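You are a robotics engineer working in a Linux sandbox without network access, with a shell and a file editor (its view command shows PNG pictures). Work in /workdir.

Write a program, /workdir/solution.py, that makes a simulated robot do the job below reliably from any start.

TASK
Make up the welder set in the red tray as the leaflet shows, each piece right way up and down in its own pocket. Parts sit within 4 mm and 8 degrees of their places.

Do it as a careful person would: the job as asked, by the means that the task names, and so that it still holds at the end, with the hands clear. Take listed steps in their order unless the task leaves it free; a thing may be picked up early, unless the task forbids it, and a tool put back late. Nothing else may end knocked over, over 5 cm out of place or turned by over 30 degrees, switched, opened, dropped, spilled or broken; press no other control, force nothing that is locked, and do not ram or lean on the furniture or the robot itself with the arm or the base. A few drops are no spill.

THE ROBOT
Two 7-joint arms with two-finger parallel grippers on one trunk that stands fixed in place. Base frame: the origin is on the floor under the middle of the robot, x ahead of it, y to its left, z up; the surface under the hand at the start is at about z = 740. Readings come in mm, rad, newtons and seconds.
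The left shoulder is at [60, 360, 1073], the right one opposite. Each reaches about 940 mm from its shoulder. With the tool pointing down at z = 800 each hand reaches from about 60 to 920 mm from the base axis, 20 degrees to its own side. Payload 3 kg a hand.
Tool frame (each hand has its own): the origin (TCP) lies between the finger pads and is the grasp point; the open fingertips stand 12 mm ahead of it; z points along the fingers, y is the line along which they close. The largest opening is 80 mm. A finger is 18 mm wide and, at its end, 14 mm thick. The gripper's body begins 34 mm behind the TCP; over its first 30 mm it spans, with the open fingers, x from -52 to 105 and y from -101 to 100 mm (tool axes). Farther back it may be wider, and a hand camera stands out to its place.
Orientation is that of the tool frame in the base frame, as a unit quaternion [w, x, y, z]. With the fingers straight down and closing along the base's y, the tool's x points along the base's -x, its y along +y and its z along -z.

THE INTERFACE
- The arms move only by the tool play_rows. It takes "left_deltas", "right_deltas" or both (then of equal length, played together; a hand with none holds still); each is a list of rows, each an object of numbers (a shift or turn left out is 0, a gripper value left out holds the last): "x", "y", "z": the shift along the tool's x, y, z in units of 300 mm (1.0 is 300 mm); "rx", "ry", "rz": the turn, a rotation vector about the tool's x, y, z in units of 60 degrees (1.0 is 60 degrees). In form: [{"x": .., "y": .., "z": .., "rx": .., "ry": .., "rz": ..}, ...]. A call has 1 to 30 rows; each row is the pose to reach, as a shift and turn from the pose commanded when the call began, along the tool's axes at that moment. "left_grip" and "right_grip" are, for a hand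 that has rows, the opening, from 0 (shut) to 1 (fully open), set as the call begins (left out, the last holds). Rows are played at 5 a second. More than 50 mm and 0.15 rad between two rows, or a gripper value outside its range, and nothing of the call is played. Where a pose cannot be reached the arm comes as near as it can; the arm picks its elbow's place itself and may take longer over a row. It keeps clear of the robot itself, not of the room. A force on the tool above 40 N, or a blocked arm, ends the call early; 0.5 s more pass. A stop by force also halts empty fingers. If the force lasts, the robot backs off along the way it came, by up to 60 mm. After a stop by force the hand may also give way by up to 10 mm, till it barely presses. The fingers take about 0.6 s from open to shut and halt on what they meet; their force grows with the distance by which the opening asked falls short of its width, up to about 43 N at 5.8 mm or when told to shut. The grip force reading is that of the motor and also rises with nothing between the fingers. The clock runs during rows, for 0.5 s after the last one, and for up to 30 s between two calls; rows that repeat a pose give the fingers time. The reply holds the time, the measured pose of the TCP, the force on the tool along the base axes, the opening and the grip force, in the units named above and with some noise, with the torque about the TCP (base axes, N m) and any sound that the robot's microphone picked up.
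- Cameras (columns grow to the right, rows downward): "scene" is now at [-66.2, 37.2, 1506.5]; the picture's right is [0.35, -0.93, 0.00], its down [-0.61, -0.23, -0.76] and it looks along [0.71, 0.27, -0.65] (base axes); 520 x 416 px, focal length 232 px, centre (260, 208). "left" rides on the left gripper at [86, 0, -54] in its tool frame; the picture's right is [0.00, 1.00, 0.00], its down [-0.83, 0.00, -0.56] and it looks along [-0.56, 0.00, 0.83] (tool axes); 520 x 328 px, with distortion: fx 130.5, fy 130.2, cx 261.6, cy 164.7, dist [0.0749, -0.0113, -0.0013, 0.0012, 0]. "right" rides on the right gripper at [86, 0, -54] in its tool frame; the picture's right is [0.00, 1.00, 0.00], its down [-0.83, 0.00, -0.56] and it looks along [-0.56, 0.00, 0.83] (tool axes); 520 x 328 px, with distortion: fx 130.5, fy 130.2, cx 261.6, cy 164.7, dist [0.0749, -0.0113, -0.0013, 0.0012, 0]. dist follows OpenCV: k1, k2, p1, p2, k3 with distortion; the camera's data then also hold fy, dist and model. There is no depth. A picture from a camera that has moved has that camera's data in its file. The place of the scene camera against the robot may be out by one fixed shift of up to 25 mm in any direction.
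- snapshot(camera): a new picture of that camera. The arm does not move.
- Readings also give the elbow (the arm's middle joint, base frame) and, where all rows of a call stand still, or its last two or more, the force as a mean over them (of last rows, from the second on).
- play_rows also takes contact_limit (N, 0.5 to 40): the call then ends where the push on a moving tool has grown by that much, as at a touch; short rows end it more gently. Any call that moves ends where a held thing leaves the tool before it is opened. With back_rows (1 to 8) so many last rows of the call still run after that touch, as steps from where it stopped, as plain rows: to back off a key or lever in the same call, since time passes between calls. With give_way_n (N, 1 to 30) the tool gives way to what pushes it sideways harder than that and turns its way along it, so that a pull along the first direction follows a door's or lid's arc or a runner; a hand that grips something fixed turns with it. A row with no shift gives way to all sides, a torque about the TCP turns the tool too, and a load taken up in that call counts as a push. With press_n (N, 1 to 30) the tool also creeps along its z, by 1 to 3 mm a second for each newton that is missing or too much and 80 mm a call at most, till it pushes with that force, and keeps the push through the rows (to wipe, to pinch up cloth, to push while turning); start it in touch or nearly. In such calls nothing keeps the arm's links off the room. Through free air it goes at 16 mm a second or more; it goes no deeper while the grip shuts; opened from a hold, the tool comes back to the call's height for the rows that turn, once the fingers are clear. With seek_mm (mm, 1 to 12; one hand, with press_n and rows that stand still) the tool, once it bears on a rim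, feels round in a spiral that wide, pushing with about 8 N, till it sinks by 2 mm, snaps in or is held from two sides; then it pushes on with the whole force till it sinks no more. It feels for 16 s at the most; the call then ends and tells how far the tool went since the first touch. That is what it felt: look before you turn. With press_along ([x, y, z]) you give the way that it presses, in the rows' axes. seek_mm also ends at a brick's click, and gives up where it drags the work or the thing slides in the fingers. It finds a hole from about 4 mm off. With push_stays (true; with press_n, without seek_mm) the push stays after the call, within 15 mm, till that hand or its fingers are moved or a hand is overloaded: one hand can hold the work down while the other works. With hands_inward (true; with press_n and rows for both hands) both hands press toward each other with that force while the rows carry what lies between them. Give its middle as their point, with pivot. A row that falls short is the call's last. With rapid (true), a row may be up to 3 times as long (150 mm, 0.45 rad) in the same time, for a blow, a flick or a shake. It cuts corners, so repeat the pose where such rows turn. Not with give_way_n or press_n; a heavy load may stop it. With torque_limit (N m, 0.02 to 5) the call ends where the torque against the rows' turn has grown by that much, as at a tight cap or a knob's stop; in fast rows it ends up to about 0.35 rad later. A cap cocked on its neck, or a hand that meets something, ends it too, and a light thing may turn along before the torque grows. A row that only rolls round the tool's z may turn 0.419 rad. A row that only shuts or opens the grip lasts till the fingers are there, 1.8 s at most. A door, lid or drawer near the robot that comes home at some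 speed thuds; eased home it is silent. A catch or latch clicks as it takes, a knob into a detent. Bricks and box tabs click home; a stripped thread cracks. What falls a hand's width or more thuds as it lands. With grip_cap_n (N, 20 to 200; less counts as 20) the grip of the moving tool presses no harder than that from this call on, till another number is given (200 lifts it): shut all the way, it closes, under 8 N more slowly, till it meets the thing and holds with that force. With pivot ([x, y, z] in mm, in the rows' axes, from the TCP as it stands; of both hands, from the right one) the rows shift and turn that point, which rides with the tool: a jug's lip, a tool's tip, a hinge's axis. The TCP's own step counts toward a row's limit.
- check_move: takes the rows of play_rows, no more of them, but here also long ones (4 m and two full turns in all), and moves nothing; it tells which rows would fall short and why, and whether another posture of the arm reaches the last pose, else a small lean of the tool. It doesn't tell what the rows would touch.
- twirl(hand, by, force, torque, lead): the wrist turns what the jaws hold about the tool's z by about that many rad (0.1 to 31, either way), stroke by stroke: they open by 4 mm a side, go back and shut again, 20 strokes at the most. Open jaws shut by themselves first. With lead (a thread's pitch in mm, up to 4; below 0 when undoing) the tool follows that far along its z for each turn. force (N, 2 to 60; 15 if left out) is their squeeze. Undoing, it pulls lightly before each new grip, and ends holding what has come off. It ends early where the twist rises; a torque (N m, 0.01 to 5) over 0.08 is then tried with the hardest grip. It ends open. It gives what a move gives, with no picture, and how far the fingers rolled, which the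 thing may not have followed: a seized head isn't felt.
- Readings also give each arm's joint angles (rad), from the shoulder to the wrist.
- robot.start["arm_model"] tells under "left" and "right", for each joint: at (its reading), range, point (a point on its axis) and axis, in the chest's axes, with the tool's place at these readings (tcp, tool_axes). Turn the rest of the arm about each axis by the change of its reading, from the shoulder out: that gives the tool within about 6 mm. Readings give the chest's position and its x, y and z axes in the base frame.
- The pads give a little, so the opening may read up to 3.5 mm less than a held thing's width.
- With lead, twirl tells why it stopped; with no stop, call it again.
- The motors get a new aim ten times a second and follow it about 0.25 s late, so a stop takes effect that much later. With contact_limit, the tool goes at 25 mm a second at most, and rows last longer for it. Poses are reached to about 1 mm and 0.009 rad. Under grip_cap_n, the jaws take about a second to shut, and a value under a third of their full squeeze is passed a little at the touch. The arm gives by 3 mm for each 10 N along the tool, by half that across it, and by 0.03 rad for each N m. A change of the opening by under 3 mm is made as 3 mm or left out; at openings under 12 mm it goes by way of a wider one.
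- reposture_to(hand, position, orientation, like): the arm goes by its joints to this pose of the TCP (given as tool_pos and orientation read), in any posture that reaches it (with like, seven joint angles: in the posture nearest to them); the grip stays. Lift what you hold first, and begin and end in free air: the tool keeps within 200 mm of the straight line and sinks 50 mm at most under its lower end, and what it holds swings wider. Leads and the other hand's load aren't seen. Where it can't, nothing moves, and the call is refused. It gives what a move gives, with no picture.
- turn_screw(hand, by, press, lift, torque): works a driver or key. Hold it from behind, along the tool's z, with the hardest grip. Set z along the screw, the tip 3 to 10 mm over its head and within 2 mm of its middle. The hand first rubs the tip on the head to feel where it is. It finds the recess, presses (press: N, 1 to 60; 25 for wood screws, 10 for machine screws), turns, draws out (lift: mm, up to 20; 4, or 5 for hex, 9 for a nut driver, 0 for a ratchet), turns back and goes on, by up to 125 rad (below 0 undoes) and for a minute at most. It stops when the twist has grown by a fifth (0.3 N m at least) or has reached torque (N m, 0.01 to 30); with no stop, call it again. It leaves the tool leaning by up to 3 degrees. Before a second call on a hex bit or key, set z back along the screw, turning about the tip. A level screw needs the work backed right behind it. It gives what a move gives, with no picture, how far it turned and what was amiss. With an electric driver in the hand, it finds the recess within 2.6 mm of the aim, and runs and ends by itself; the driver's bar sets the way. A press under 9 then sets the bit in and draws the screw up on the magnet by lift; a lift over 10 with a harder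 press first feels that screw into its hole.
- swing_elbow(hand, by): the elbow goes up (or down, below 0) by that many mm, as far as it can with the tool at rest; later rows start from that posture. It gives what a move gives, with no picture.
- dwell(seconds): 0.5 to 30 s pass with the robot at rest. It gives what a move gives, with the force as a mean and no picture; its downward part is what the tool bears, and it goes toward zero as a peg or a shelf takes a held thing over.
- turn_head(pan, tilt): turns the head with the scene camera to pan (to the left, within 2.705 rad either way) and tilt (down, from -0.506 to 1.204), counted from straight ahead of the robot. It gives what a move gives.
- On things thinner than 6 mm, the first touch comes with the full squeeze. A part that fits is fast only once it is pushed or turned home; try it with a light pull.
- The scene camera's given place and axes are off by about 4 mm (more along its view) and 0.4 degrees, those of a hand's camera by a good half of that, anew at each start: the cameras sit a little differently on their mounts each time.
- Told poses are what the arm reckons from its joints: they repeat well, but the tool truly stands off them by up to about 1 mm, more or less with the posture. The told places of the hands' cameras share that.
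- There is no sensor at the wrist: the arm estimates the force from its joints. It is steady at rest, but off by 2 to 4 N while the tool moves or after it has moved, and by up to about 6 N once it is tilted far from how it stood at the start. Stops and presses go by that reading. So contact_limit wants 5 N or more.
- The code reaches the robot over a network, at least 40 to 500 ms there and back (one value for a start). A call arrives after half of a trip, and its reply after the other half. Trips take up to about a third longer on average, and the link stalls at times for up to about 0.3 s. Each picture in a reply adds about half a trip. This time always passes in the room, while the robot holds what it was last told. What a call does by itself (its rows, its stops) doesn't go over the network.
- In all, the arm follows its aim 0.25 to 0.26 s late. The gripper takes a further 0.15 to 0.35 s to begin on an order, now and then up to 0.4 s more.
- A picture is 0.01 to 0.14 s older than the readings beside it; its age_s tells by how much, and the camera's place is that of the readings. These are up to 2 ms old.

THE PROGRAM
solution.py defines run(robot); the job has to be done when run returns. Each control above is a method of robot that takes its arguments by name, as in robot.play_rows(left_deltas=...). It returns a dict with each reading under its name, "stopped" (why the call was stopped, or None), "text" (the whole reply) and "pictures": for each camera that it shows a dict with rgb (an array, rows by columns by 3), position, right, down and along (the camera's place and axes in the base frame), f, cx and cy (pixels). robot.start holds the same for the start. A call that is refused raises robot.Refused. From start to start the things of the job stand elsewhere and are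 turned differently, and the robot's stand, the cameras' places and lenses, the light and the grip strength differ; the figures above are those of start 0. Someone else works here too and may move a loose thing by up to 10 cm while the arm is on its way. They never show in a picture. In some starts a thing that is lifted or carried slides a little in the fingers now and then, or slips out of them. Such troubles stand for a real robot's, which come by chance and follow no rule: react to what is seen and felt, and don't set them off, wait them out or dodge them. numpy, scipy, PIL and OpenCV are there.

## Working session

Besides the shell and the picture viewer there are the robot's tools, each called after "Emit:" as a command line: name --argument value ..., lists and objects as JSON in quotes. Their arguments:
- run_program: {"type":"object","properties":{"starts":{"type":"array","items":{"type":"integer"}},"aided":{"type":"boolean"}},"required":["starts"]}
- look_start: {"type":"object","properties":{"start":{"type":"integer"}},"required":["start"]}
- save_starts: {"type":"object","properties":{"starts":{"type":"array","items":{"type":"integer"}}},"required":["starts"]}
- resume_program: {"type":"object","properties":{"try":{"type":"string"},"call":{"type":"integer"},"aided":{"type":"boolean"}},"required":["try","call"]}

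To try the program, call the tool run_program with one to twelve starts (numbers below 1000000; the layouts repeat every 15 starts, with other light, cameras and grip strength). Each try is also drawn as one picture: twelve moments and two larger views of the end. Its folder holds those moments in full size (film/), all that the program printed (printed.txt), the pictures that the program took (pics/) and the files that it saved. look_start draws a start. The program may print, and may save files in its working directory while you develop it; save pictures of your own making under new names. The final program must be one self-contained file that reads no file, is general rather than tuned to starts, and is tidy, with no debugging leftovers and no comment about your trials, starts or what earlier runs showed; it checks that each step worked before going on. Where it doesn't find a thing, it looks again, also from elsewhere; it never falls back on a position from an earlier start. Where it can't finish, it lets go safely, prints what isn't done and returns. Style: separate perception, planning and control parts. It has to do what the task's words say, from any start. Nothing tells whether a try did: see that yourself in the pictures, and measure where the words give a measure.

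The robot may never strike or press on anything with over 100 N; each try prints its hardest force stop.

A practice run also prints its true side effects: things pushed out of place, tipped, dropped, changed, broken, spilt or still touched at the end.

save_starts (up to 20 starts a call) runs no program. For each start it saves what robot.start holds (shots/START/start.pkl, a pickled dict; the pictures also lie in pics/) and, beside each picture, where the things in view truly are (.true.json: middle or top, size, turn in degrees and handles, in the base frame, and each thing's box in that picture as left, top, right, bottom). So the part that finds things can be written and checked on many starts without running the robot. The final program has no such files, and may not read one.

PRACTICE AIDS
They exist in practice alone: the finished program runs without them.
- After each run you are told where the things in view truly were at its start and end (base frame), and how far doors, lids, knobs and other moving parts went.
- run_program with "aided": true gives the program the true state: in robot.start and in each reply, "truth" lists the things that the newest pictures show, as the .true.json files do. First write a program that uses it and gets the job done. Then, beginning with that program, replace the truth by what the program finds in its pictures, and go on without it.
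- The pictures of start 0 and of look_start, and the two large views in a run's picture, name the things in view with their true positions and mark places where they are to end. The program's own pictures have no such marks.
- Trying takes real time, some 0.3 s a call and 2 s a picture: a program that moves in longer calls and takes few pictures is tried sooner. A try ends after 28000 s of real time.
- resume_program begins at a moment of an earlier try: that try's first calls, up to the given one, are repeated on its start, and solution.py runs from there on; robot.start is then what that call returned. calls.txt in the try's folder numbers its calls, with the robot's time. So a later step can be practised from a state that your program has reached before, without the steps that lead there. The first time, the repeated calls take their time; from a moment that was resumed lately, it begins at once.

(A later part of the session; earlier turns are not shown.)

```bash
cd /workdir && ls && wc -l src/*.py && cat src/40_control.py
```

```text
__pycache__
dev
pics
runs
shots
solution.py
src
start0
v
  113 src/00_geometry.py
  235 src/10_set.py
  314 src/20_view.py
  242 src/25_find.py
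  157 src/26_stray.py
   96 src/27_check.py
  387 src/30_plan.py
  157 src/40_control.py
  375 src/50_job.py
 2076 total
# ======================================================================================
# Control: moving the arm and the gripper
# ======================================================================================

class Setback(Exception):
    """A step did not work, but may when it is tried afresh."""


class Shortfall(Setback):
    """The arm did not get all the way to a pose."""


def measured_pose(reply, hand):
    w, x, y, z = reply[f"{hand}_orientation"]
    return posed(Rotation.from_quat([x, y, z, w]).as_matrix(), np.array(reply[f"{hand}_tool_pos"]))


def rows_between(start, poses):
    units = np.array([300, 300, 300, 60 * DEG, 60 * DEG, 60 * DEG])
    return [dict(zip(("x", "y", "z", "rx", "ry", "rz"),
                     (twist_of(inverse(start) @ pose) / units).tolist())) for pose in poses]


class Arm:
    """The left arm, with its gripper and camera."""

    READING_NOISE = np.diag([0.4, 0.4, 0.4, 0.005, 0.005, 0.005]) ** 2
    ROW_STEP = np.array([44.0, 0.13])       # mm and rad between rows at full pace

    def __init__(self, robot):
        self.robot, self.reply = robot, robot.start
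        self.camera = Camera(inverse(self.pose) @ told_pose(robot.start["pictures"]["left"]))
        self.aim, self.doubt = self.pose, self.READING_NOISE
        self.hold = None                    # the opening at which the fingers hold something
        self.bumped = False                 # whether it has lately met something in free air

    @property
    def pose(self):
        return measured_pose(self.reply, "left")

    @property
    def opening(self):
        return self.reply["left_opening"]

    def call(self, control, **arguments):
        try:
            return getattr(self.robot, control)(**arguments)
        except self.robot.Refused as refusal:
            raise Setback(f"a call was refused ({refusal})") from refusal

    def look(self):
        picture = self.call("snapshot", camera="left")["pictures"]["left"]
        return View(picture, self.camera, self.opening)

    def play(self, poses, opening=None, **options):
        """Plays a row for each pose; tells why the call was stopped, if it was."""
        if opening is not None:
            options["left_grip"] = min(opening / FULL_OPENING, 1.0)
        self.reply = self.call("play_rows", left_deltas=rows_between(self.aim, poses), **options)
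        self.track(poses[-1])
        stopped = self.reply["stopped"]
        if self.hold is not None:
            if stopped:
                self.reply = self.call("dwell", seconds=0.5)
            if self.opening < 0.6 * self.hold:
                self.grip(self.hold + 2 * RELEASE_GAP)
                raise Setback("it slipped out of the fingers")
        return stopped

    def track(self, target):
        """Filters the readings into the commanded pose, from which the next rows count."""
        carry = np.eye(6)
        carry[:3, 3:] = np.cross(target[:3, 3] - self.aim[:3, 3], np.eye(3))
        doubt = carry @ self.doubt @ carry.T + self.READING_NOISE / 100
        frame = shift(*target[:3, 3])
        miss = twist_of(inverse(frame) @ self.pose @ inverse(target) @ frame)
        if miss @ np.linalg.solve(doubt + self.READING_NOISE, miss) > 30:
            doubt = doubt + 10 * np.outer(miss, miss)
        gain = doubt @ np.linalg.inv(doubt + self.READING_NOISE)
        self.aim = frame @ step(gain @ miss) @ inverse(frame) @ target
        self.doubt = doubt - gain @ doubt

    def glide(self, stance, opening=None):
        """Moves smoothly through free air to a stance; a raised elbow helps a blocked arm."""
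        if not self.reaches(stance, opening):
            self.raise_elbow(0)
            if not self.reaches(stance, opening):
                self.raise_elbow(0)
                raise Shortfall("the arm fell short")

    def reaches(self, stance, opening):
        start = stances_of(self.aim)
        change = stance - start
        lengths = np.array([np.linalg.norm(change[:3]), abs(change[3]) + np.hypot(*change[4:])])
        rows = 1.5 * max(lengths / self.ROW_STEP) * (1 if self.hold is None else 1.3)
        calls = int(rows / 28) + 1
        shares = np.linspace(0, 1, int(rows / calls) + 3)[1:, None]
        for call in range(calls):
            poses = poses_of(start + change * (call + shares ** 2 * (3 - 2 * shares)) / calls)
            if stopped := self.play(poses, opening):
                self.bumped = True
                raise Setback(f"the arm was {stopped}")
            if distance(self.pose, poses[-1]) > 6 or angle_between(self.pose, poses[-1]) > 0.08:
                return False
        return True

    def move(self, pose, opening=None):
        self.glide(stances_of(pose), opening)

    def rise(self, by):
        self.move(shift(z=by) @ self.aim)

    def travel(self, route, opening=None):
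        """Follows a route; the fingers move only once the hand is up at its first stance."""
        for index, stance in enumerate(route):
            change = stance - stances_of(self.aim)
            if np.linalg.norm(change[:3]) > 1 or np.linalg.norm(change[3:]) > 0.01:
                self.glide(stance, opening if index else None)
                self.raise_elbow()
        if opening is not None and abs(self.opening - opening) > 2:
            self.grip(opening)

    def raise_elbow(self, leeway=110):
        """The elbow wanders sideways as the wrist turns, which costs reach and room."""
        outward = (self.aim[:3, 3] - 207 * self.aim[:3, 2] - SHOULDER) * (1, 1, 0)
        side = np.cross(outward / np.linalg.norm(outward), UP)
        if abs((self.reply["left_elbow"] - SHOULDER) @ side) > leeway:
            self.reply = self.call("swing_elbow", hand="left", by=300)
            self.aim, self.doubt = self.pose, self.READING_NOISE

    def feel(self, pose, limit, row=5.0):
        """Goes slowly to a pose and stops at a touch; tells how far above it the tool is."""
        start, end = stances_of(np.array([self.aim, pose]))
        rows = min(int(distance(self.aim, pose) / row) + 1, 30)
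        self.play(poses_of(np.linspace(start, end, rows + 1)[1:]), contact_limit=limit)
        return self.pose[2, 3] - pose[2, 3]

    def ease_to(self, pose):
        """Feels its way to a pose, going on after one stop; tells whether it got down there."""
        return any(self.feel(pose, 6, 2.5) < 2.5 for _ in range(2))

    def seek(self):
        """Feels round for a hole with what the fingers hold, and presses it in."""
        self.play([self.aim] * 3, press_n=7, seek_mm=4, press_along=(-self.aim[2, :3]).tolist())

    def grip(self, opening):
        self.hold = None
        self.play([self.aim], opening)

    def park_right_arm(self):
        start = measured_pose(self.reply, "right")
        goal = posed(FINGERS_DOWN, np.array([350.0, -450.0, 1100.0]))
        twist = twist_of(inverse(start) @ goal)
        poses = [start @ step(twist * share) for share in np.linspace(0, 1, 26)[1:]]
        self.reply = self.call("play_rows", right_deltas=rows_between(start, poses))
```

```bash
cd /workdir && cat src/50_job.py
```

```text
# ======================================================================================
# The job
# ======================================================================================

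ROUNDS = 3
ATTEMPTS = 16

# Stances of the tool, high above everything, that show the table from all sides.
SURVEY = np.array([(470, 782, 1030, 40, 0, 18), (515, 380, 1010, 0, 0, 10),
                   (470, 18, 1030, -40, 0, 18), (695, 84, 1070, -200, 0, 15),
                   (645, 400, 1060, -180, 0, 10), (660, 725, 1070, -150, 0, 15),
                   (440, 400, 1010, -170, 0, 0)]) * (1, 1, 1, DEG, DEG, DEG)
SEARCH_SPOTS = np.array(list(product((380, 590, 780), (0, 220, 440, 660, 860), (TABLE_Z,))))
# Shifts along the tool's x and y for one try after another at a pocket.
NUDGES = ((0, 0), (0, 0), (1.3, 1.1), (-1.3, -1.1), (0, 2.2), (0, -2.2))


@dataclass
class Load:
    piece: Piece
    grasp: Grasp
    view: View              # shows it held like that
    nudges: list            # the tries at its pocket that are left; then it goes on the table

    def pose_at(self, tool):
        return tool @ self.grasp.held

    def tool_for(self, pose):
        return pose @ inverse(self.grasp.held)

    def bodies_at(self, tool):
        return self.piece.shape.bodies_at(self.pose_at(tool))


class Job:
    def __init__(self, robot):
        self.arm, self.world, self.load = Arm(robot), World(), None

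    # ---- getting about

    def riders(self, opening=FULL_OPENING):
        """Points all over the hand and what it holds."""
        if self.load:
            load = apply(self.load.grasp.held, load_points(self.load.piece))
            return np.vstack([hand_points(round(self.arm.opening)), load])
        return np.vstack([hand_points(round(self.arm.opening)), hand_points(opening)])

    def route_to(self, pose, obstacles, opening=FULL_OPENING):
        """A load is carried low, and the empty hand goes above anything that may be moved."""
        clearance, least = (13, 44) if self.load else (20, 72)
        return plan_route(obstacles, self.arm.aim, pose, self.riders(opening), clearance,
                          self.world.table + least + 50 * self.arm.bumped)

    def go(self, pose, obstacles, opening=FULL_OPENING):
        self.arm.travel(self.route_to(pose, obstacles, opening), None if self.load else opening)

    def carry(self, pose):
        """Carries the load to above a pose of the tool."""
        try:
            self.arm.travel(self.route_to(pose, Obstacles(self.world))[:-1])
        except Shortfall:
            self.world.mishaps.append(pose)
            raise

    # ---- looking

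    def look_around(self, spot, height=130, aside=0):
        """Three pictures of a spot from different sides; `aside` brings the camera over it."""
        arm, obstacles = self.arm, Obstacles(self.world)
        middle = easy_heading(spot)
        side = 1 if stances_of(arm.aim)[3] > easy_heading(arm.aim[:3, 3]) else -1
        views = []
        for twist in np.array([115, 0, -115]) * DEG * side:
            place = apply(shift(*spot) @ turn(z=middle + twist), (-aside, 0, 0))
            with suppress(Shortfall):
                self.go(plan_outlook(obstacles, place, twist, height, self.riders()), obstacles)
            views.append(arm.look())
        return views

    def survey(self):
        """Finds the tray, the leaflet and the pieces, and learns how the camera sits."""
        arm, world = self.arm, self.world
        arm.park_right_arm()
        arm.rise(max(1040 - arm.aim[2, 3], 0))
        views = []
        for nearer in (0, 35):
            for stance in SURVEY:
                arm.travel([stance - (nearer, 0, nearer / 2, 0, 0, 0)], FULL_OPENING)
                views.append(arm.look())
            arm.camera.table_colour = table_colour(views)
            tray = find_tray(views, TABLE_Z, 0.2)
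            if tray is not None:
                break
        else:
            raise Setback("the tray is nowhere to be seen")
        world.tray = calibrate(arm.camera, views, tray)
        world.leaflet = find_leaflet(views, world.tray)
        map_clutter(world, views)
        views += self.look_around(world.tray[:3, 3], 110)
        world.tray = calibrate(arm.camera, views, world.tray)
        find_pieces(world, views)
        map_clutter(world, views)
        world.lost = {piece: world.tray[:3, 3] for piece in PIECES if piece not in world.loose}

    def look_for_strays(self, spot):
        """Looks for the lost pieces round a spot; tells whether that turned one up."""
        world, views = self.world, self.look_around(spot)
        notice_changes(world, views)
        for piece in world.lost if follow_tray(world, views) else ():
            if is_seated(world, views, piece):
                world.tick_off(piece)
                return True
        piece, fit = likeliest_stray(world, views, spot)
        if fit.score > 0.15 and not (fit.score > 0.6 and stands_flat(fit.pose)):
            spot = apply(fit.pose, piece.middle)
            views += self.look_around(spot, max(spot[2] - TABLE_Z + 70, 110), 40)
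            piece, fit = likeliest_stray(world, views, spot)
        if fit.score < 0.4:
            return False
        if stands_flat(fit.pose) and distance(fit.pose, seat(piece, world.tray)) < 3:
            world.tick_off(piece)
        else:
            world.enter(piece, fit.pose)
        return True

    def search(self, piece):
        """Looks for a lost piece where it was last, then ever further from there."""
        world, last = self.world, self.world.lost[piece]
        for spot in [last] + sorted(SEARCH_SPOTS, key=lambda spot: np.linalg.norm(spot - last)):
            for _ in PIECES:
                if piece not in world.lost:
                    return
                if not self.look_for_strays(spot):
                    break
        del world.lost[piece]
        print(f"The {piece.name} is nowhere to be seen.")

    def check_piece(self, piece):
        """Takes a close look at a piece from above; tells how it has moved."""
        world, view = self.world, self.arm.look()
        pose = world.loose[piece]
        if stands_flat(pose):
            best, fit = identify(world, view, piece)
            if fit.score < 0.4:
                world.lose(piece, pose[:3, 3])
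            elif best is not piece:
                world.loose[piece], world.loose[best] = world.loose[best], fit.pose
                raise Setback(f"the {best.name} was mistaken for it")
            else:
                world.loose[piece] = fit.pose
        elif colour_share([view], piece, pose, world.bodies(piece)) < 0.3:
            world.lose(piece, pose[:3, 3])
        notice_changes(world, [view])
        if world.lost:
            raise Setback("something has been moved")
        return world.loose[piece] @ inverse(pose)

    def check_load(self):
        """Takes a look at the load and the tray; tells whether the tray was to be seen."""
        load, view = self.load, self.arm.look()
        slide = slide_between(load.view, view, load.piece, load.grasp.held)
        if slide is not None:
            load.grasp.held, load.view = slide @ load.grasp.held, view
            raise Setback("it has slid in the fingers")
        notice_changes(self.world, [view])
        return follow_tray(self.world, [view], load.bodies_at(view.tool))

    # ---- taking

    def take(self, piece):
        arm, world = self.arm, self.world
        obstacles = Obstacles(world)
        grasp, for_pocket = plan_taking(world, piece, obstacles)
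        if grasp is None:
            world.lose(piece, world.loose[piece][:3, 3])
            raise Setback("there is no way to take it")
        top = apply(world.loose[piece], piece.corners)[:, 2].max()
        above = shift(z=top + 20 + FINGERTIP - grasp.tool[2, 3])
        world.mishaps.append(grasp.tool)
        self.go(above @ grasp.tool, obstacles, grasp.opening)
        tool = self.check_piece(piece) @ grasp.tool
        if distance(tool, grasp.tool) > 5 or angle_between(tool, grasp.tool) > 8 * DEG:
            raise Setback("it is not quite where it was")
        arm.move(above @ tool)
        if arm.feel(tool, 8) > 3:
            world.lose(piece, tool[:3, 3])
            raise Setback("the fingers met something on the way down")
        arm.grip(0)
        if not 0.3 < arm.opening / grasp.width < 1.45:
            arm.grip(grasp.opening)
            world.lose(piece, tool[:3, 3])
            raise Setback("the fingers did not shut on it")
        arm.hold, self.load = arm.opening, Load(piece, grasp, arm.look(), [])
        world.mishaps.pop()
        del world.loose[piece]
        if for_pocket and abs(arm.opening + 1 - grasp.width) < 3:
            held = held_pose(self.load.view, piece, tool @ grasp.held, world.bodies())
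            if held is not None:
                grasp.held, self.load.nudges = held, list(NUDGES)

    # ---- putting down

    def put_down(self):
        """Puts the load into its pocket if it is held well for that, else on the table."""
        world, load = self.world, self.load
        obstacles = Obstacles(world)
        if load.nudges:
            if placing := plan_placing(load.grasp, pocket_goals(world, load.piece), obstacles):
                return self.insert(placing)
        for goals in table_goals(world, load.piece, obstacles, load.pose_at(self.arm.aim)):
            if placing := plan_placing(load.grasp, goals, obstacles):
                return self.set_down(placing)
        self.put_down_here()

    def put_down_here(self):
        self.arm.feel(shift(z=self.world.table - self.arm.aim[2, 3]) @ self.arm.aim, 6)
        self.let_go()

    def let_go(self):
        """Opens and rises; from a piece that is still to right itself the fingers draw back."""
        arm, piece, pose = self.arm, self.load.piece, self.load.pose_at(self.arm.pose)
        self.load = None
        self.world.lose(piece, pose[:3, 3])
        arm.grip(arm.opening + 1 + 2 * RELEASE_GAP)
        if tilt_of(pose) > 20 * DEG:
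            arm.move(arm.aim @ shift(z=-20))
        arm.rise(max(apply(pose, piece.corners)[:, 2].max() + 20 + FINGERTIP - arm.aim[2, 3], 5))

    def set_down(self, placing):
        """Stands the load on the table."""
        arm, world, piece = self.arm, self.world, self.load.piece
        tool = self.load.tool_for(placing.goal)
        self.carry(tool)
        self.check_load()
        if arm.feel(shift(z=-8) @ tool, 7, 4.0) > 8 + 13:
            world.mishaps.append(tool)
            raise Setback("something is in the way on the table")
        self.let_go()
        pose = levelled(piece, placing.goal, world.table)
        if stands_flat(pose):
            fit = refit(arm.look(), piece, pose, world.bodies())
            if fit.score > 0.6:
                world.enter(piece, fit.pose)

    def push_in(self, poses):
        """Takes the tool through poses that lead into a pocket; tells whether the load got in."""
        arm = self.arm
        arm.move(poses[0])
        if all(arm.ease_to(shift(*(arm.aim - last)[:2, 3]) @ pose)
               for last, pose in zip(poses, poses[1:])):
            return True
        if self.load.piece.is_slender:
            return False
        self.check_load()
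        arm.seek()
        return arm.pose[2, 3] < poses[-1][2, 3] + 2.5

    def insert(self, placing):
        """Puts the load into its pocket; it counts as lost until it is seen to be seated."""
        arm, world, load, piece = self.arm, self.world, self.load, self.load.piece
        goal, above = inverse(world.tray) @ placing.goal, shift(z=piece.depth + 8)
        entry = plan_entry(piece, load.grasp.held, placing)

        def tool(offset):
            return load.tool_for(world.tray @ goal @ offset)

        aimed = tool(above)
        self.carry(aimed)
        if not (seen := self.check_load()):
            follow_tray(world, self.look_around(world.tray[:3, 3]))
        if distance(tool(above), aimed) > 8 or angle_between(tool(above), aimed) > 3 * DEG:
            raise Setback("the tray has been moved")
        if not seen:
            self.carry(aimed)
        if arm.feel(tool(above), 8) > 3:
            load.nudges.clear()
        while load.nudges:
            nudge = shift(*load.nudges.pop(0))
            self.check_load()
            if self.push_in([tool(offset) @ nudge for offset in entry]):
                return self.release()
            arm.rise(tool(above)[2, 3] - arm.aim[2, 3])
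        raise Setback("it does not go into its pocket")

    def settle(self, pose):
        """Takes the load on down till it or the fingertips touch; it may have caught on the rim."""
        arm = self.arm
        arm.ease_to(shift(z=-4) @ arm.aim)
        if self.load.pose_at(arm.pose)[2, 3] > pose[2, 3] + 1.8:
            arm.seek()

    def release(self):
        """Lets the load go in its pocket, and looks whether it is right down.

        The marker is settled first, as it would roll if it fell.
        """
        world, piece = self.world, self.load.piece
        pose = seat(piece, world.tray)
        if piece.is_slender:
            self.check_load()
        if piece.kind == "marker":
            self.settle(pose)
        self.let_go()
        views = self.look_around(pose[:3, 3], 110) if piece.is_slender else [self.arm.look()]
        follow_tray(world, views, piece.shape.bodies_at(pose))
        if is_seated(world, views, piece):
            world.tick_off(piece)

    # ---- the whole

    def advance(self, piece):
        """Finds what is lost, takes the piece unless it is held, and puts it down."""
        world = self.world
        while world.lost and not self.load:
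            self.search(piece if piece in world.lost else next(iter(world.lost)))
        if piece in world.loose:
            self.take(piece)
        if self.load:
            self.put_down()

    def put_in(self, piece):
        """Works on a piece till it is seated, or gives up on it with the hand empty."""
        world, self.arm.bumped = self.world, False
        if piece not in world.loose and piece not in world.lost:
            world.lose(piece, world.tray[:3, 3])
        for attempt in range(2 * ATTEMPTS):
            wanted = piece in world.loose or piece in world.lost
            if not self.load and (attempt >= ATTEMPTS or not wanted):
                world.lost.pop(piece, None)
                return
            if attempt >= ATTEMPTS:
                self.load.nudges.clear()
            try:
                self.advance(piece)
            except Setback as setback:
                print(f"{piece.name}: {setback}.")
                if self.load and self.arm.hold is None:
                    world.lose(piece, self.load.pose_at(self.arm.pose)[:3, 3])
                    self.load = None
        raise Setback(f"the {piece.name} cannot be put down")

    def inspect(self):
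        """Looks the tray over, and takes what is not seated off the list of what is done."""
        world = self.world
        views = self.look_around(world.tray[:3, 3])
        follow_tray(world, views)
        for piece in [piece for piece in world.seated if not is_seated(world, views, piece)]:
            world.lose(piece, seat(piece, world.tray)[:3, 3])

    def do(self):
        self.survey()
        for _ in range(ROUNDS):
            for piece in PIECES:
                if piece not in self.world.seated:
                    self.put_in(piece)
            self.inspect()
            if len(self.world.seated) == len(PIECES):
                return

    def withdraw(self):
        """Sets down whatever is still held, and takes the hand up, clear of everything."""
        if self.load:
            self.put_down_here()
        self.arm.rise(max(TABLE_Z + 230 - self.arm.aim[2, 3], 0))


def run(robot):
    job = Job(robot)
    for stage in (job.do, job.withdraw):
        try:
            stage()
        except Setback as setback:
            print(f"Stopped: {setback}.")
    missing = [piece.name for piece in PIECES if piece not in job.world.seated]
    print(f"Not done: {', '.join(missing)}." if missing else "The welder set is made up.")
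```

```bash
cd /workdir && cat dev/build.sh && dev/build.sh && diff solution.py dev/solution_v5_plain.py && echo same; cat dev/hook.py; cat src/30_plan.py
```

```text
#!/bin/bash
# dev/build.sh [extra files]: solution.py = all of src + extras (dev/hook.py for logging)
cd /workdir; cat src/*.py "$@" > solution.py; python3 -m py_compile solution.py && wc -l solution.py
2076 solution.py
same


# ---- development logging (not part of the final build)
import pickle, sys, time, traceback
np.set_printoptions(precision=1, suppress=True, linewidth=200)
LOG, TRUTH, LINES = [], {}, []
WORD = {20: 'twenty', 25: 'twenty-five', 32: 'thirty-two', 40: 'forty'}
JOB = []
def truename(p):
    if p.kind == 'die':
        n, _, k, _ = p.name.split(); return f'{WORD[int(n)]} millimetre {k} die'
    return {'tape': 'round tape measure', 'marker': 'wax marker', 'stand': 'welder stand', 'welder': 'tested pipe welder'}[p.kind]
def note(*a):
    t = JOB[0].arm.reply.get('clock', 0) if JOB else 0
    LINES.append(f'{t:7.1f} ' + ' '.join(str(x) for x in a))
_print = print
def print(*a):
    note('PRINT', *a); _print(f'{JOB[0].arm.reply["clock"]:.0f}', *a)
def stack():
    f = sys._getframe(2); n = []
    while f:
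        if 'self' in f.f_locals and isinstance(f.f_locals['self'], Job) and f.f_code.co_name not in ('advance', 'put_down'): n.append(f.f_code.co_name)
        f = f.f_back
    return '/'.join(n[::-1][1:])
def packed(p):
    ok, b = cv2.imencode('.jpg', np.ascontiguousarray(np.asarray(p['rgb'])[..., ::-1]), [cv2.IMWRITE_JPEG_QUALITY, 97, cv2.IMWRITE_JPEG_SAMPLING_FACTOR, cv2.IMWRITE_JPEG_SAMPLING_FACTOR_444])
    return {**p, 'rgb': b.tobytes()}
class Spy:
    def __init__(s, r): s.r, s.start, s.Refused = r, r.start, r.Refused
    def __getattr__(s, name):
        def call(**k):
            r = getattr(s.r, name)(**k)
            if name == 'snapshot':
                a = JOB[0].arm; ld = JOB[0].load; w = JOB[0].world
                LOG.append(dict(tag=stack(), pic=packed(r['pictures']['left']), tool=a.pose, opening=a.opening, truth=r.get('truth'), clock=a.reply['clock'], piece=CUR[0],
                                held=ld.grasp.held if ld else None, tray=w.tray, seated=[PIECES.index(p) for p in w.seated], loose={PIECES.index(p): q for p, q in w.loose.items()},
                                lost={PIECES.index(p): q for p, q in w.lost.items()}))
                for t in r.get('truth', []): TRUTH[t['name']] = t
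                t = CUR[0] is not None and [t for t in r.get('truth', []) if t['name'] == truename(PIECES[CUR[0]])]
                note('  look', len(LOG) - 1, stack(), (t[0]['centre'], t[0]['yaw'], t[0]['tilt'], 'in tool', apply(inverse(a.pose), t[0]['centre'])) if t else '')
            elif 'left_tool_pos' in r:
                st = stances_of(measured_pose(r, 'left'))
                note('   ', name, len(k.get('left_deltas', [])), {a: b for a, b in k.items() if 'deltas' not in a}, st[:3], st[3:] / DEG, 'F', r['left_contact_force'], 'M', r['left_moment'], 'o', r['left_opening'], 'J', np.array(r['left_joint angles']), r['stopped'] or '')
            return r
        return call
CUR = [None]
def _wrap(name, show):
    f = globals()[name]
    def g(*a, **k):
        r = f(*a, **k); show(r, *a, **k); return r
    globals()[name] = g
def _fit(r, shape, views, pose, *a, **k):
    who = sys._getframe(2).f_code.co_name
    if who == '<listcomp>': who = sys._getframe(3).f_code.co_name
    if who in ('refit', 'follow_tray', 'is_seated'):
        d = twist_of(inverse(shift(*pose[:3, 3])) @ r.pose @ inverse(pose) @ shift(*pose[:3, 3]))
        note('      fit', who, [p.name for p in PIECES if p.shape is shape], f'{r.score:.2f}', r.count, d[:3], d[3:] / DEG)
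_wrap('fit_shape', _fit)
_wrap('plan_taking', lambda r, w, p, *a: r[0] and note('PLAN', p.name, f'{r[0].cost:.1f}', r[1], stances_of(r[0].tool) / (1, 1, 1, DEG, DEG, DEG), 'open', r[0].opening))
_wrap('slide_between', lambda r, *a: r is not None and note('SLIDE', twist_of(r) / (1, 1, 1, DEG, DEG, DEG)))
def _method(name, show):
    f = getattr(Job, name)
    def g(s, *a, **k):
        show(s, *a, **k); return f(s, *a, **k)
    setattr(Job, name, g)
_method('insert', lambda s, p: note('INSERT drop', round(float(p.drop), 1), 'cost', round(float(p.cost), 1)))
_method('set_down', lambda s, p: note('SETDOWN', p.goal[:3, 3], 'tilt', round(tilt_of(p.goal) / DEG), 'drop', round(float(p.drop), 1)))
_method('search', lambda s, p: note('SEARCH', p.name, s.world.lost[p]))
_wrap('find_pieces', lambda r, w, v: note('FOUND', {p.name: w.loose[p][:3, 3] if p in w.loose else None for p in PIECES}))
def _stray(r, w, v, p, spot):
    t = TRUTH.get(truename(p))
    note('STRAY', p.name, len(v), 'views', f'{r.score:.2f}/{r.count}', apply(r.pose, (p.corners.min(0) + p.corners.max(0)) / 2), 'tilt', round(tilt_of(r.pose) / DEG), 'TRUE', t and (t['centre'], t['tilt']))
_wrap('find_stray', _stray)
_wrap('is_seated', lambda r, w, v, p: note('SEATED' if r else 'NOT SEATED', p.name, len(v)))
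_put_in, _init, _run = Job.put_in, Job.__init__, run
def put_in(s, piece):
    CUR[0] = PIECES.index(piece); note('=====', piece.name); return _put_in(s, piece)
def init(s, robot): _init(s, robot); JOB[:] = [s]
Job.put_in, Job.__init__ = put_in, init
def run(robot):
    try:
        _run(Spy(robot))
    except Exception:
        _print(traceback.format_exc()[-900:]); note(traceback.format_exc())
    finally:
        c, w = JOB[0].arm.camera, JOB[0].world
        pickle.dump(dict(log=LOG[:330], mount=c.mount, corr=c.correction, table=c.table_colour, truth=TRUTH, leaflet=w.leaflet, clutter=w.clutter, front=w.front_edge), open('log.pkl', 'wb'))
        open('trace.txt', 'w').write('\n'.join(LINES))
# ======================================================================================
# Planning, 1: what the arm reaches and what the hand clears
# ======================================================================================

UPPER_ARM, FOREARM, ELBOW_CRANK = 326.6, 392.8, 12.1 * DEG
HUB = np.array([500.0, 360.0])          # the middle of easy reach
FINGERS_DOWN = np.diag([-1.0, 1.0, -1.0])
EASY_HEADING = -50 * DEG                # middle of the wrist's range, from straight outward
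FULL_OPENING = 80.0
FINGERTIP = 12.0
RELEASE_GAP = 4.5


def easy_heading(positions):
    outward = positions[..., :2] - SHOULDER[:2]
    return np.arctan2(outward[..., 1], outward[..., 0]) + EASY_HEADING


def stances_of(poses):
    """Tool poses as x, y, z, heading, roll and lean; a lean above 0 raises the camera."""
    turns = Rotation.from_matrix(poses[..., :3, :3] @ FINGERS_DOWN)
    quaternions = turns.as_quat()
    easy = easy_heading(poses[..., :3, 3])
    headings = easy + wrap(2 * np.arctan2(quaternions[..., 2], quaternions[..., 3]) - easy)
    tilts = (Rotation.from_rotvec(-headings[..., None] * UP) * turns).as_rotvec()
    return np.concatenate([poses[..., :3, 3], headings[..., None], tilts[..., :2]], axis=-1)


def poses_of(stances):
    stances = np.asarray(stances, float)
    tilts = Rotation.from_rotvec(stances[..., [4, 5, 5]] * (1, 1, 0))
    turns = Rotation.from_rotvec(stances[..., 3:4] * UP) * tilts
    return posed(turns.as_matrix() @ FINGERS_DOWN, stances[..., :3])


OUT_OF_BOUNDS = 1000.0


def ramp(values, easy, limit):
    """A cost that rises from 0 to 4 between two values, and is out of bounds beyond."""
    share = (values - easy) / (limit - easy)
    return np.where(share > 1, OUT_OF_BOUNDS * share, 4 * np.maximum(share, 0) ** 2)


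def wrist_bend(wrist, axes):
    """The angle from the forearm down to the tool, with the elbow up; far below 0 it flips over."""
    span, reach = np.linalg.norm(wrist, axis=1), np.linalg.norm(wrist[:, :2], axis=1)
    cosine = (span ** 2 + FOREARM ** 2 - UPPER_ARM ** 2) / (2 * span * FOREARM)
    forearm = np.arctan2(wrist[:, 2], reach) - np.arccos(cosine.clip(-1, 1)) - ELBOW_CRANK
    return forearm - np.arctan2(axes[:, 2], np.sum(axes[:, :2] * wrist[:, :2], axis=1) / reach)


def strain(poses):
    """The cost of tool poses to the arm: its stretch, and its wrist's twist, bend and height."""
    stances, axes = stances_of(poses), poses[:, :3, 2]
    flange = poses[:, :3, 3] - 207 * axes - SHOULDER
    outward = flange - axes * np.sum(flange * axes, axis=1, keepdims=True)
    wrist = flange - 88 * outward / np.linalg.norm(outward, axis=1, keepdims=True)
    span = np.linalg.norm(wrist, axis=1)
    return (ramp(span, 680, 712) + ramp(span, 270, 228)
            + ramp(abs(stances[:, 3] - easy_heading(stances)), 100 * DEG, 146 * DEG)
            + ramp(wrist_bend(wrist, axes), 0, -28 * DEG)
            + ramp(wrist[:, 2] + SHOULDER[2] - TABLE_Z, 130, 85))


def awkwardness(poses):
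    """The cost of holding the hand at a slant, more so with the camera underneath."""
    rolls, leans = stances_of(poses)[:, 4:].T
    return np.hypot(rolls, leans) / (7 * DEG) + np.maximum(-leans, 0) / (12 * DEG)


def shell(xs, ys, zs, spacing):
    """Points on the faces of a box."""
    axes = [np.linspace(*ends, int(np.ceil(abs(ends[1] - ends[0]) / spacing)) + 1)
            for ends in (xs, ys, zs)]
    points = box(*axes)
    return points[np.any((points == points.min(axis=0)) | (points == points.max(axis=0)), axis=1)]


@lru_cache(maxsize=64)
def hand_points(opening):
    """Points all over the fingers, and a little outside the rest of the hand."""
    finger = np.vstack([shell((-9.5, 9.5), (0, thickness), (z, z), 9.6) for z, thickness in
                        ((FINGERTIP, 14), (4, 14), (-4, 14), (-12, 20), (-21, 26))])
    finger += (0, opening / 2, 0)
    wrist = [circle(54, z, corners=18) for z in (-130, -165, -200, -235)]
    return np.vstack([finger, finger * (1, -1, 1), *wrist,
                      shell((-25, 25), (-105, 105), (-31, -31), 13),
                      shell((-36, 36), (-112, 106), (-70, -112), 21),
                      shell((-57, -30), (-21, 21), (-40, -85), 16),
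                      shell((40, 112), (-17, 17), (-45, -90), 18),
                      shell((-76, -40), (40, 76), (-110, -170), 20)]).astype(np.float32)


@lru_cache(maxsize=None)
def load_points(piece):
    """Points of a piece that may touch something when it is carried or set down."""
    half = int(piece.radius / CELL) + 2
    cells = np.argwhere(footprint(piece.shape.bodies, -half * CELL, (2 * half + 1,) * 2))
    sole = (cells[np.all(cells % 3 == 0, axis=1)] - half) * CELL
    return np.vstack([np.pad(sole, ((0, 0), (0, 1))), piece.corners[::3] if len(piece.corners) > 90
                      else piece.corners])


class Obstacles(Relief):
    """The heights that the hand has to stay above, with a narrow, a fair and a wide berth."""

    BERTHS = (2.5, 5.5, 9.5)
    COSTS = np.array([6.0, 2.0, 0.0])[:, None]
    HEADROOM = 2.5

    def __init__(self, world, but=None):
        super().__init__(world, but)
        clutter = np.kron(world.clutter, np.ones((2, 2))) + world.table
        heights = np.float32(np.maximum(self.heights, clutter))
        self.fields = np.array([cv2.dilate(heights, self.disc(berth)) for berth in self.BERTHS])
        self.mishaps = world.mishaps

    def stigma(self, tools):
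        """The cost of tool poses for being like those at which a step has gone wrong."""
        return sum(4 * np.exp(-np.linalg.norm(tools[:, :2, 3] - mishap[:2, 3], axis=1) / 60)
                   * (np.einsum("nij,ij->n", tools[:, :3, :3], mishap[:3, :3]) > 2.8)
                   for mishap in self.mishaps)

    def lifts(self, poses, points):
        """For each berth, how far each pose has to rise for the points that ride on it to clear."""
        lifts = []
        for batch in np.array_split(np.float32(poses), len(poses) // 500 + 1):
            placed = np.float32(points) @ batch[:, :3, :3].swapaxes(1, 2) + batch[:, None, :3, 3]
            i, j = np.moveaxis(self.cells(placed), -1, 0)
            lifts.append(np.max(self.fields[:, i, j] - placed[..., 2], axis=-1))
        return np.hstack(lifts) + self.HEADROOM


DETOURS = [np.r_[x, y, 0, 0, 0, 0] for x, y in (
    (0, 0), (-60, 0), (-130, 0), (-220, 0), (-50, 50), (-50, -50), (-110, 110), (-110, -110))]


def plan_route(obstacles, start, goal, points, clearance, least):
    """Stances from one tool pose to another: straight up, across, and straight down.

    The points that ride on the tool cross at the height `least` or above.
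    """
    first, last = stances_of(np.array([start, goal]))
    least -= min((points @ pose[2, :3]).min() for pose in (start, goal))
    routes = []
    for out, back in product(DETOURS, repeat=2):
        corners = np.array([first, first + out, last + back, last])
        path = np.vstack([np.linspace(a, b, int(max(abs(b - a) / (9, 9, 40, 0.06, 0.06, 0.06))) + 2)
                          for a, b in zip(corners, corners[1:])])
        levels = np.max(path[:, 2] + obstacles.lifts(poses_of(path), points), axis=1) + clearance
        detour = np.linalg.norm(out) + np.linalg.norm(back)
        for level, berth_cost in zip(levels.clip(least), obstacles.COSTS[:, 0]):
            floor = np.r_[-np.inf, -np.inf, level, -np.inf, -np.inf, -np.inf]
            effort = strain(poses_of(np.maximum(path[::3], floor))).max()
            cost = 2 * berth_cost + level / 10 + detour / 50 + effort / 20
            routes.append((cost, [*np.maximum(corners, floor), last]))
    return min(routes, key=lambda route: route[0])[1]


def plan_outlook(obstacles, spot, twist, height, points):
    """A tool pose for a picture of a spot, with the wrist turned so far from its middle."""
    stances = np.array([(*place, TABLE_Z + height + extra, easy_heading(place) + twist, 0, 0)
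                        for place in np.linspace(spot[:2], HUB, 20) for extra in (0, 25, 50)])
    poses = poses_of(stances)
    blocked = obstacles.lifts(poses, points)[-1] > -20
    offsets = np.linalg.norm(stances[:, :3] - stances[0, :3], axis=1)
    return poses[np.argmin(blocked * OUT_OF_BOUNDS + strain(poses) + offsets / 15)]


# ======================================================================================
# Planning, 2: how to take a piece, and how to put it down
# ======================================================================================

@dataclass
class Hold:
    """Two faces of a piece for the pads, which close along the x of a frame between them."""
    frame: np.ndarray       # in the piece's frame
    width: float
    is_round: bool          # if so, the pads may close along any line across the frame's z
    spare: float = 0.0      # how far the faces reach above the frame
    ledge: float = -np.inf  # the height, from the frame, that the fingertips have to stay above


@dataclass
class Grasp:
    tool: np.ndarray
    opening: float          # of the fingers on their way down
    width: float            # of what they shut on
    held: np.ndarray        # the piece's pose in the tool's frame once they have shut
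    cost: float


@dataclass
class Placing:
    goal: np.ndarray        # the piece's pose once it is down
    drop: float             # how far above that the fingers have to stop
    cost: float


def shortlist(ranking, count):
    """The first so many of a ranking, and as many spread over the rest."""
    return [*ranking[:count], *ranking[count::len(ranking) // count + 1]]


def holds(piece, pose):
    """The ways to hold a piece as it lies: by its sides, by its upturned foot, or top to sole."""
    x, y, z = piece.grip
    if pose[2, 2] > 0.9:
        return [Hold(shift(x, y, z), piece.width, piece.is_round, piece.top - z, piece.ledge - z)]
    if pose[2, 2] < -0.7:
        width = 2 * piece.radius if piece.is_round else piece.width
        return [Hold(shift(x, y, 5), width, piece.is_round, 5)]
    upper_side = shift(x + np.sign(pose[2, 0]) * (piece.width / 2 - 6), y, piece.top / 2)
    return [Hold(shift(x, y, z), piece.width, piece.is_round),
            Hold(upper_side @ turn(y=90 * DEG), piece.top, False, 6)]


def grasp_choices(piece, hold, rough):
    """Rows of swerve, spin, pitch, roll and offset.

    A rough grasp is not square to the piece: it gains reach, but only serves to move it.
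    """
    swerves = np.arange(-6, 7) * 7.5 if rough and not piece.is_round else (0,)
    spins = range(0, 360, 15) if hold.is_round else (90, 270)
    pitches = np.arange(-180, 180, 2.5 if rough and not hold.is_round else 5)
    rolls = np.arange(-4, 5) * 7.5 if rough else (0,)
    offsets = np.unique(piece.leeway * (np.arange(-3, 4) * 0.45 if rough else np.arange(-2, 3) / 2))
    choices = np.stack(np.meshgrid(swerves, spins, pitches, rolls, offsets), -1).reshape(-1, 5)
    return choices * (DEG, DEG, DEG, DEG, 1)


def grasp_poses(piece, pose, hold, choices):
    """For each choice the tool's pose, and the piece's once the fingers have squared it."""
    frame = pose @ hold.frame
    swerves = Rotation.from_rotvec(choices[:, :1] * UP).as_matrix()
    axes = swerves @ frame[:3, :3] @ Rotation.from_euler("ZYX", choices[:, 1:4]).as_matrix()
    axes = axes @ FINGERS_DOWN
    pivots = apply(frame, choices[:, 4:] * (0, 1, 0))
    squared = posed(swerves, pivots - np.einsum("nij,nj->ni", swerves, pivots)) @ pose
    if hold.is_round:
        spins = Rotation.from_rotvec(choices[:, 1:2] * UP).as_matrix()
        squared = squared @ posed(spins, 0 * pivots)
    return posed(axes, pivots + (piece.bite - FINGERTIP) * axes[:, :, 2]), squared


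def grasps_by(hold, world, piece, obstacles, others, rough):
    """The ways to take a piece by one hold; `others` are the obstacles without it."""
    choices = grasp_choices(piece, hold, rough)
    tools, squared = grasp_poses(piece, world.loose[piece], hold, choices)
    upward = tools[:, 2, :3]
    costs = (strain(tools) + awkwardness(tools) + obstacles.stigma(tools)
             + OUT_OF_BOUNDS * (upward[:, 2] > -np.cos(56 * DEG))
             + abs(choices) @ (1 / (8 * DEG), 0, 0, 1 / (3 * DEG), 1 / 10))
    ranking = np.int_(shortlist(np.argsort(costs)[:np.sum(costs < OUT_OF_BOUNDS)], 3000))
    bites = hold.spare - piece.bite * upward[:, 2] + abs(upward[:, :2]) @ (5.5, -hold.width / 2)
    tips = piece.bite * upward[:, 2] - 9.5 * abs(upward[:, 0])
    least_lifts = np.maximum(hold.ledge - tips, -6 if rough else 0)
    for swerve, (gap, gap_cost) in product(np.unique(choices[:, 0]), ((11, 0), (6.5, 1))):
        opening = round(hold.width / np.cos(swerve) + 19 * np.tan(abs(swerve)) + 2 * gap)
        chosen = ranking[choices[ranking, 0] == swerve]
        if opening > FULL_OPENING + 1 or not len(chosen):
            continue
        opening = min(opening, FULL_OPENING)
        lifts = obstacles.lifts(tools[chosen], hand_points(opening)).clip(least_lifts[chosen])
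        totals = (costs[chosen] + gap_cost + obstacles.COSTS + lifts.clip(0) / 4
                  + ramp(bites[chosen] - lifts, min(hold.spare + piece.bite, 14), 3))
        if swerve:
            totals += OUT_OF_BOUNDS * (others.lifts(squared[chosen], load_points(piece)) > 4)
        for column, (index, berth) in enumerate(zip(chosen, totals.argmin(axis=0))):
            if totals[berth, column] < OUT_OF_BOUNDS:
                tool = shift(z=lifts[berth, column]) @ tools[index]
                yield Grasp(tool, opening, hold.width, inverse(tool) @ squared[index],
                            totals[berth, column])


def plan_grasps(world, piece, obstacles, others, rough):
    """Ways to take a piece, cheapest first."""
    grasps = [grasp for hold in holds(piece, world.loose[piece])
              for grasp in grasps_by(hold, world, piece, obstacles, others, rough)]
    return shortlist(sorted(grasps, key=lambda grasp: grasp.cost), 400)


@dataclass
class Goals:
    """Poses in which a piece may be put down, and what each costs."""
    poses: np.ndarray
    costs: np.ndarray
    most_drop: float


def pocket_goals(world, piece):
    yaws = np.arange(0, 2 * np.pi - 1e-6, piece.shape.period or 15 * DEG)
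    poses = np.array([seat(piece, world.tray) @ turn(z=yaw) for yaw in yaws])
    return Goals(poses, np.zeros(len(poses)), piece.depth - 2.5)


def table_goals(world, piece, others, pose):
    """Sets of free places on the table near a pose: upright ones first, then other ways up.

    A piece that is let go short of its tipping point rights itself.
    """
    room = CELL * cv2.distanceTransform(np.uint8(others.fields[0, ::2, ::2] < world.table + 2),
                                        cv2.DIST_L2, 5)
    spots = GRID[::10, ::10].reshape(-1, 2)
    reach = np.linalg.norm(spots - SHOULDER[:2], axis=1)
    spots = spots[(abs(reach - 540) < 160) & (spots[:, 0] > world.front_edge + 80 + piece.radius)]
    costs = (np.linalg.norm(spots - pose[:2, 3], axis=1) / 80
             + np.maximum(min(piece.radius, 60) + 55 - room[cells_of(spots)], 0) / 8)
    for mishap in world.mishaps:
        costs += 4 * (np.linalg.norm(spots - mishap[:2, 3], axis=1) < piece.radius + 45)
    yaws = np.array([turn(z=yaw) for yaw in np.arange(0, 360, 15) * DEG])
    places = posed(np.eye(3), np.c_[spots, np.full(len(spots), world.table)])[:, None] @ yaws
    places, costs = places.reshape(-1, 4, 4), np.repeat(costs, len(yaws))
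    order = np.argsort(costs, kind="stable")[:2400]
    tumbled = pose[2, 2] < 0.7
    balance = np.arctan2(piece.width / 2, piece.middle[2])
    for roll in (0, 90 * DEG, -90 * DEG) if tumbled else (0,):
        lifts = others.lifts(places[order] @ resting(piece, roll), load_points(piece))
        free = order[lifts[-1] < 4][:96]
        tipping = 90 * DEG - balance if roll else balance
        shares = np.linspace(-0.8, 0.8, 7) if tumbled else (0,)
        ways = [resting(piece, roll + share * tipping) for share in shares]
        yield Goals(np.concatenate([places[free] @ way for way in ways]),
                    np.concatenate([costs[free] + 16 * share ** 2 for share in shares]), 5.0)


def plan_placing(grasp, goals, others):
    """The cheapest way to put a grasped piece down at one of the goals, or None."""
    tools = goals.poses @ inverse(grasp.held)
    possible = np.flatnonzero(tools[:, 2, 2] < -np.cos(62 * DEG))
    if not len(possible):
        return None
    tools = tools[possible]
    drops = others.lifts(tools, hand_points(round(grasp.width + 2 * RELEASE_GAP)))
    costs = (goals.costs[possible] + strain(tools) + awkwardness(tools) / 2 + others.COSTS
             + abs(stances_of(tools)[:, 3] - stances_of(grasp.tool)[3]) / (150 * DEG)
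             + ramp(drops, -1, goals.most_drop) + others.stigma(tools))
    berth, index = np.unravel_index(costs.argmin(), costs.shape)
    if costs[berth, index] >= OUT_OF_BOUNDS:
        return None
    return Placing(goals.poses[possible[index]], drops[berth, index], costs[berth, index])


def plan_entry(piece, held, placing):
    """Poses of a piece, counted from its seat, that lead into its pocket.

    A slender one dips one end in, slides that up to the wall and is then levelled.
    """
    down = shift(z=max(placing.drop, 0))
    if not piece.is_slender:
        return [shift(z=piece.depth + 3), down]
    stations = ((-2.5, piece.depth + 7.5), (-2.5, piece.depth - 0.5), (2, piece.depth - 0.5))
    ways = [[shift(0, end * y, z) @ turn(x=-end * 5.5 * DEG) for y, z in stations]
            + [shift(y=2 * end) @ down] for end in (1, -1)]
    tools = np.array([placing.goal @ way[1] @ inverse(held) for way in ways])
    return ways[np.argmin(strain(tools) + awkwardness(tools) / 2 - tools[:, 2, 3] / 2)]


def cheapest_grasp(grasps, goals, others):
    """The best grasp from which one of the goals can be reached, with the cost of both."""
    best = (np.inf, None)
    for grasp in grasps:
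        if grasp.cost >= best[0]:
            break
        placing = plan_placing(grasp, goals, others)
        if placing and grasp.cost + placing.cost < best[0]:
            best = (grasp.cost + placing.cost, grasp)
    return best


def plan_taking(world, piece, obstacles):
    """A grasp, and whether it is for the pocket; if not, it brings the piece to a handier place."""
    pose, others = world.loose[piece], Obstacles(world, piece)
    cost, direct = np.inf, None
    if stands_flat(pose):
        grasps = plan_grasps(world, piece, obstacles, others, rough=False)
        cost, direct = cheapest_grasp(grasps, pocket_goals(world, piece), others)
    if cost > 13:
        grasps = plan_grasps(world, piece, obstacles, others, rough=True)
        for goals in table_goals(world, piece, others, pose):
            detour, grasp = cheapest_grasp(grasps, goals, others)
            if detour + 5 < cost:
                return grasp, False
    return direct, True
```

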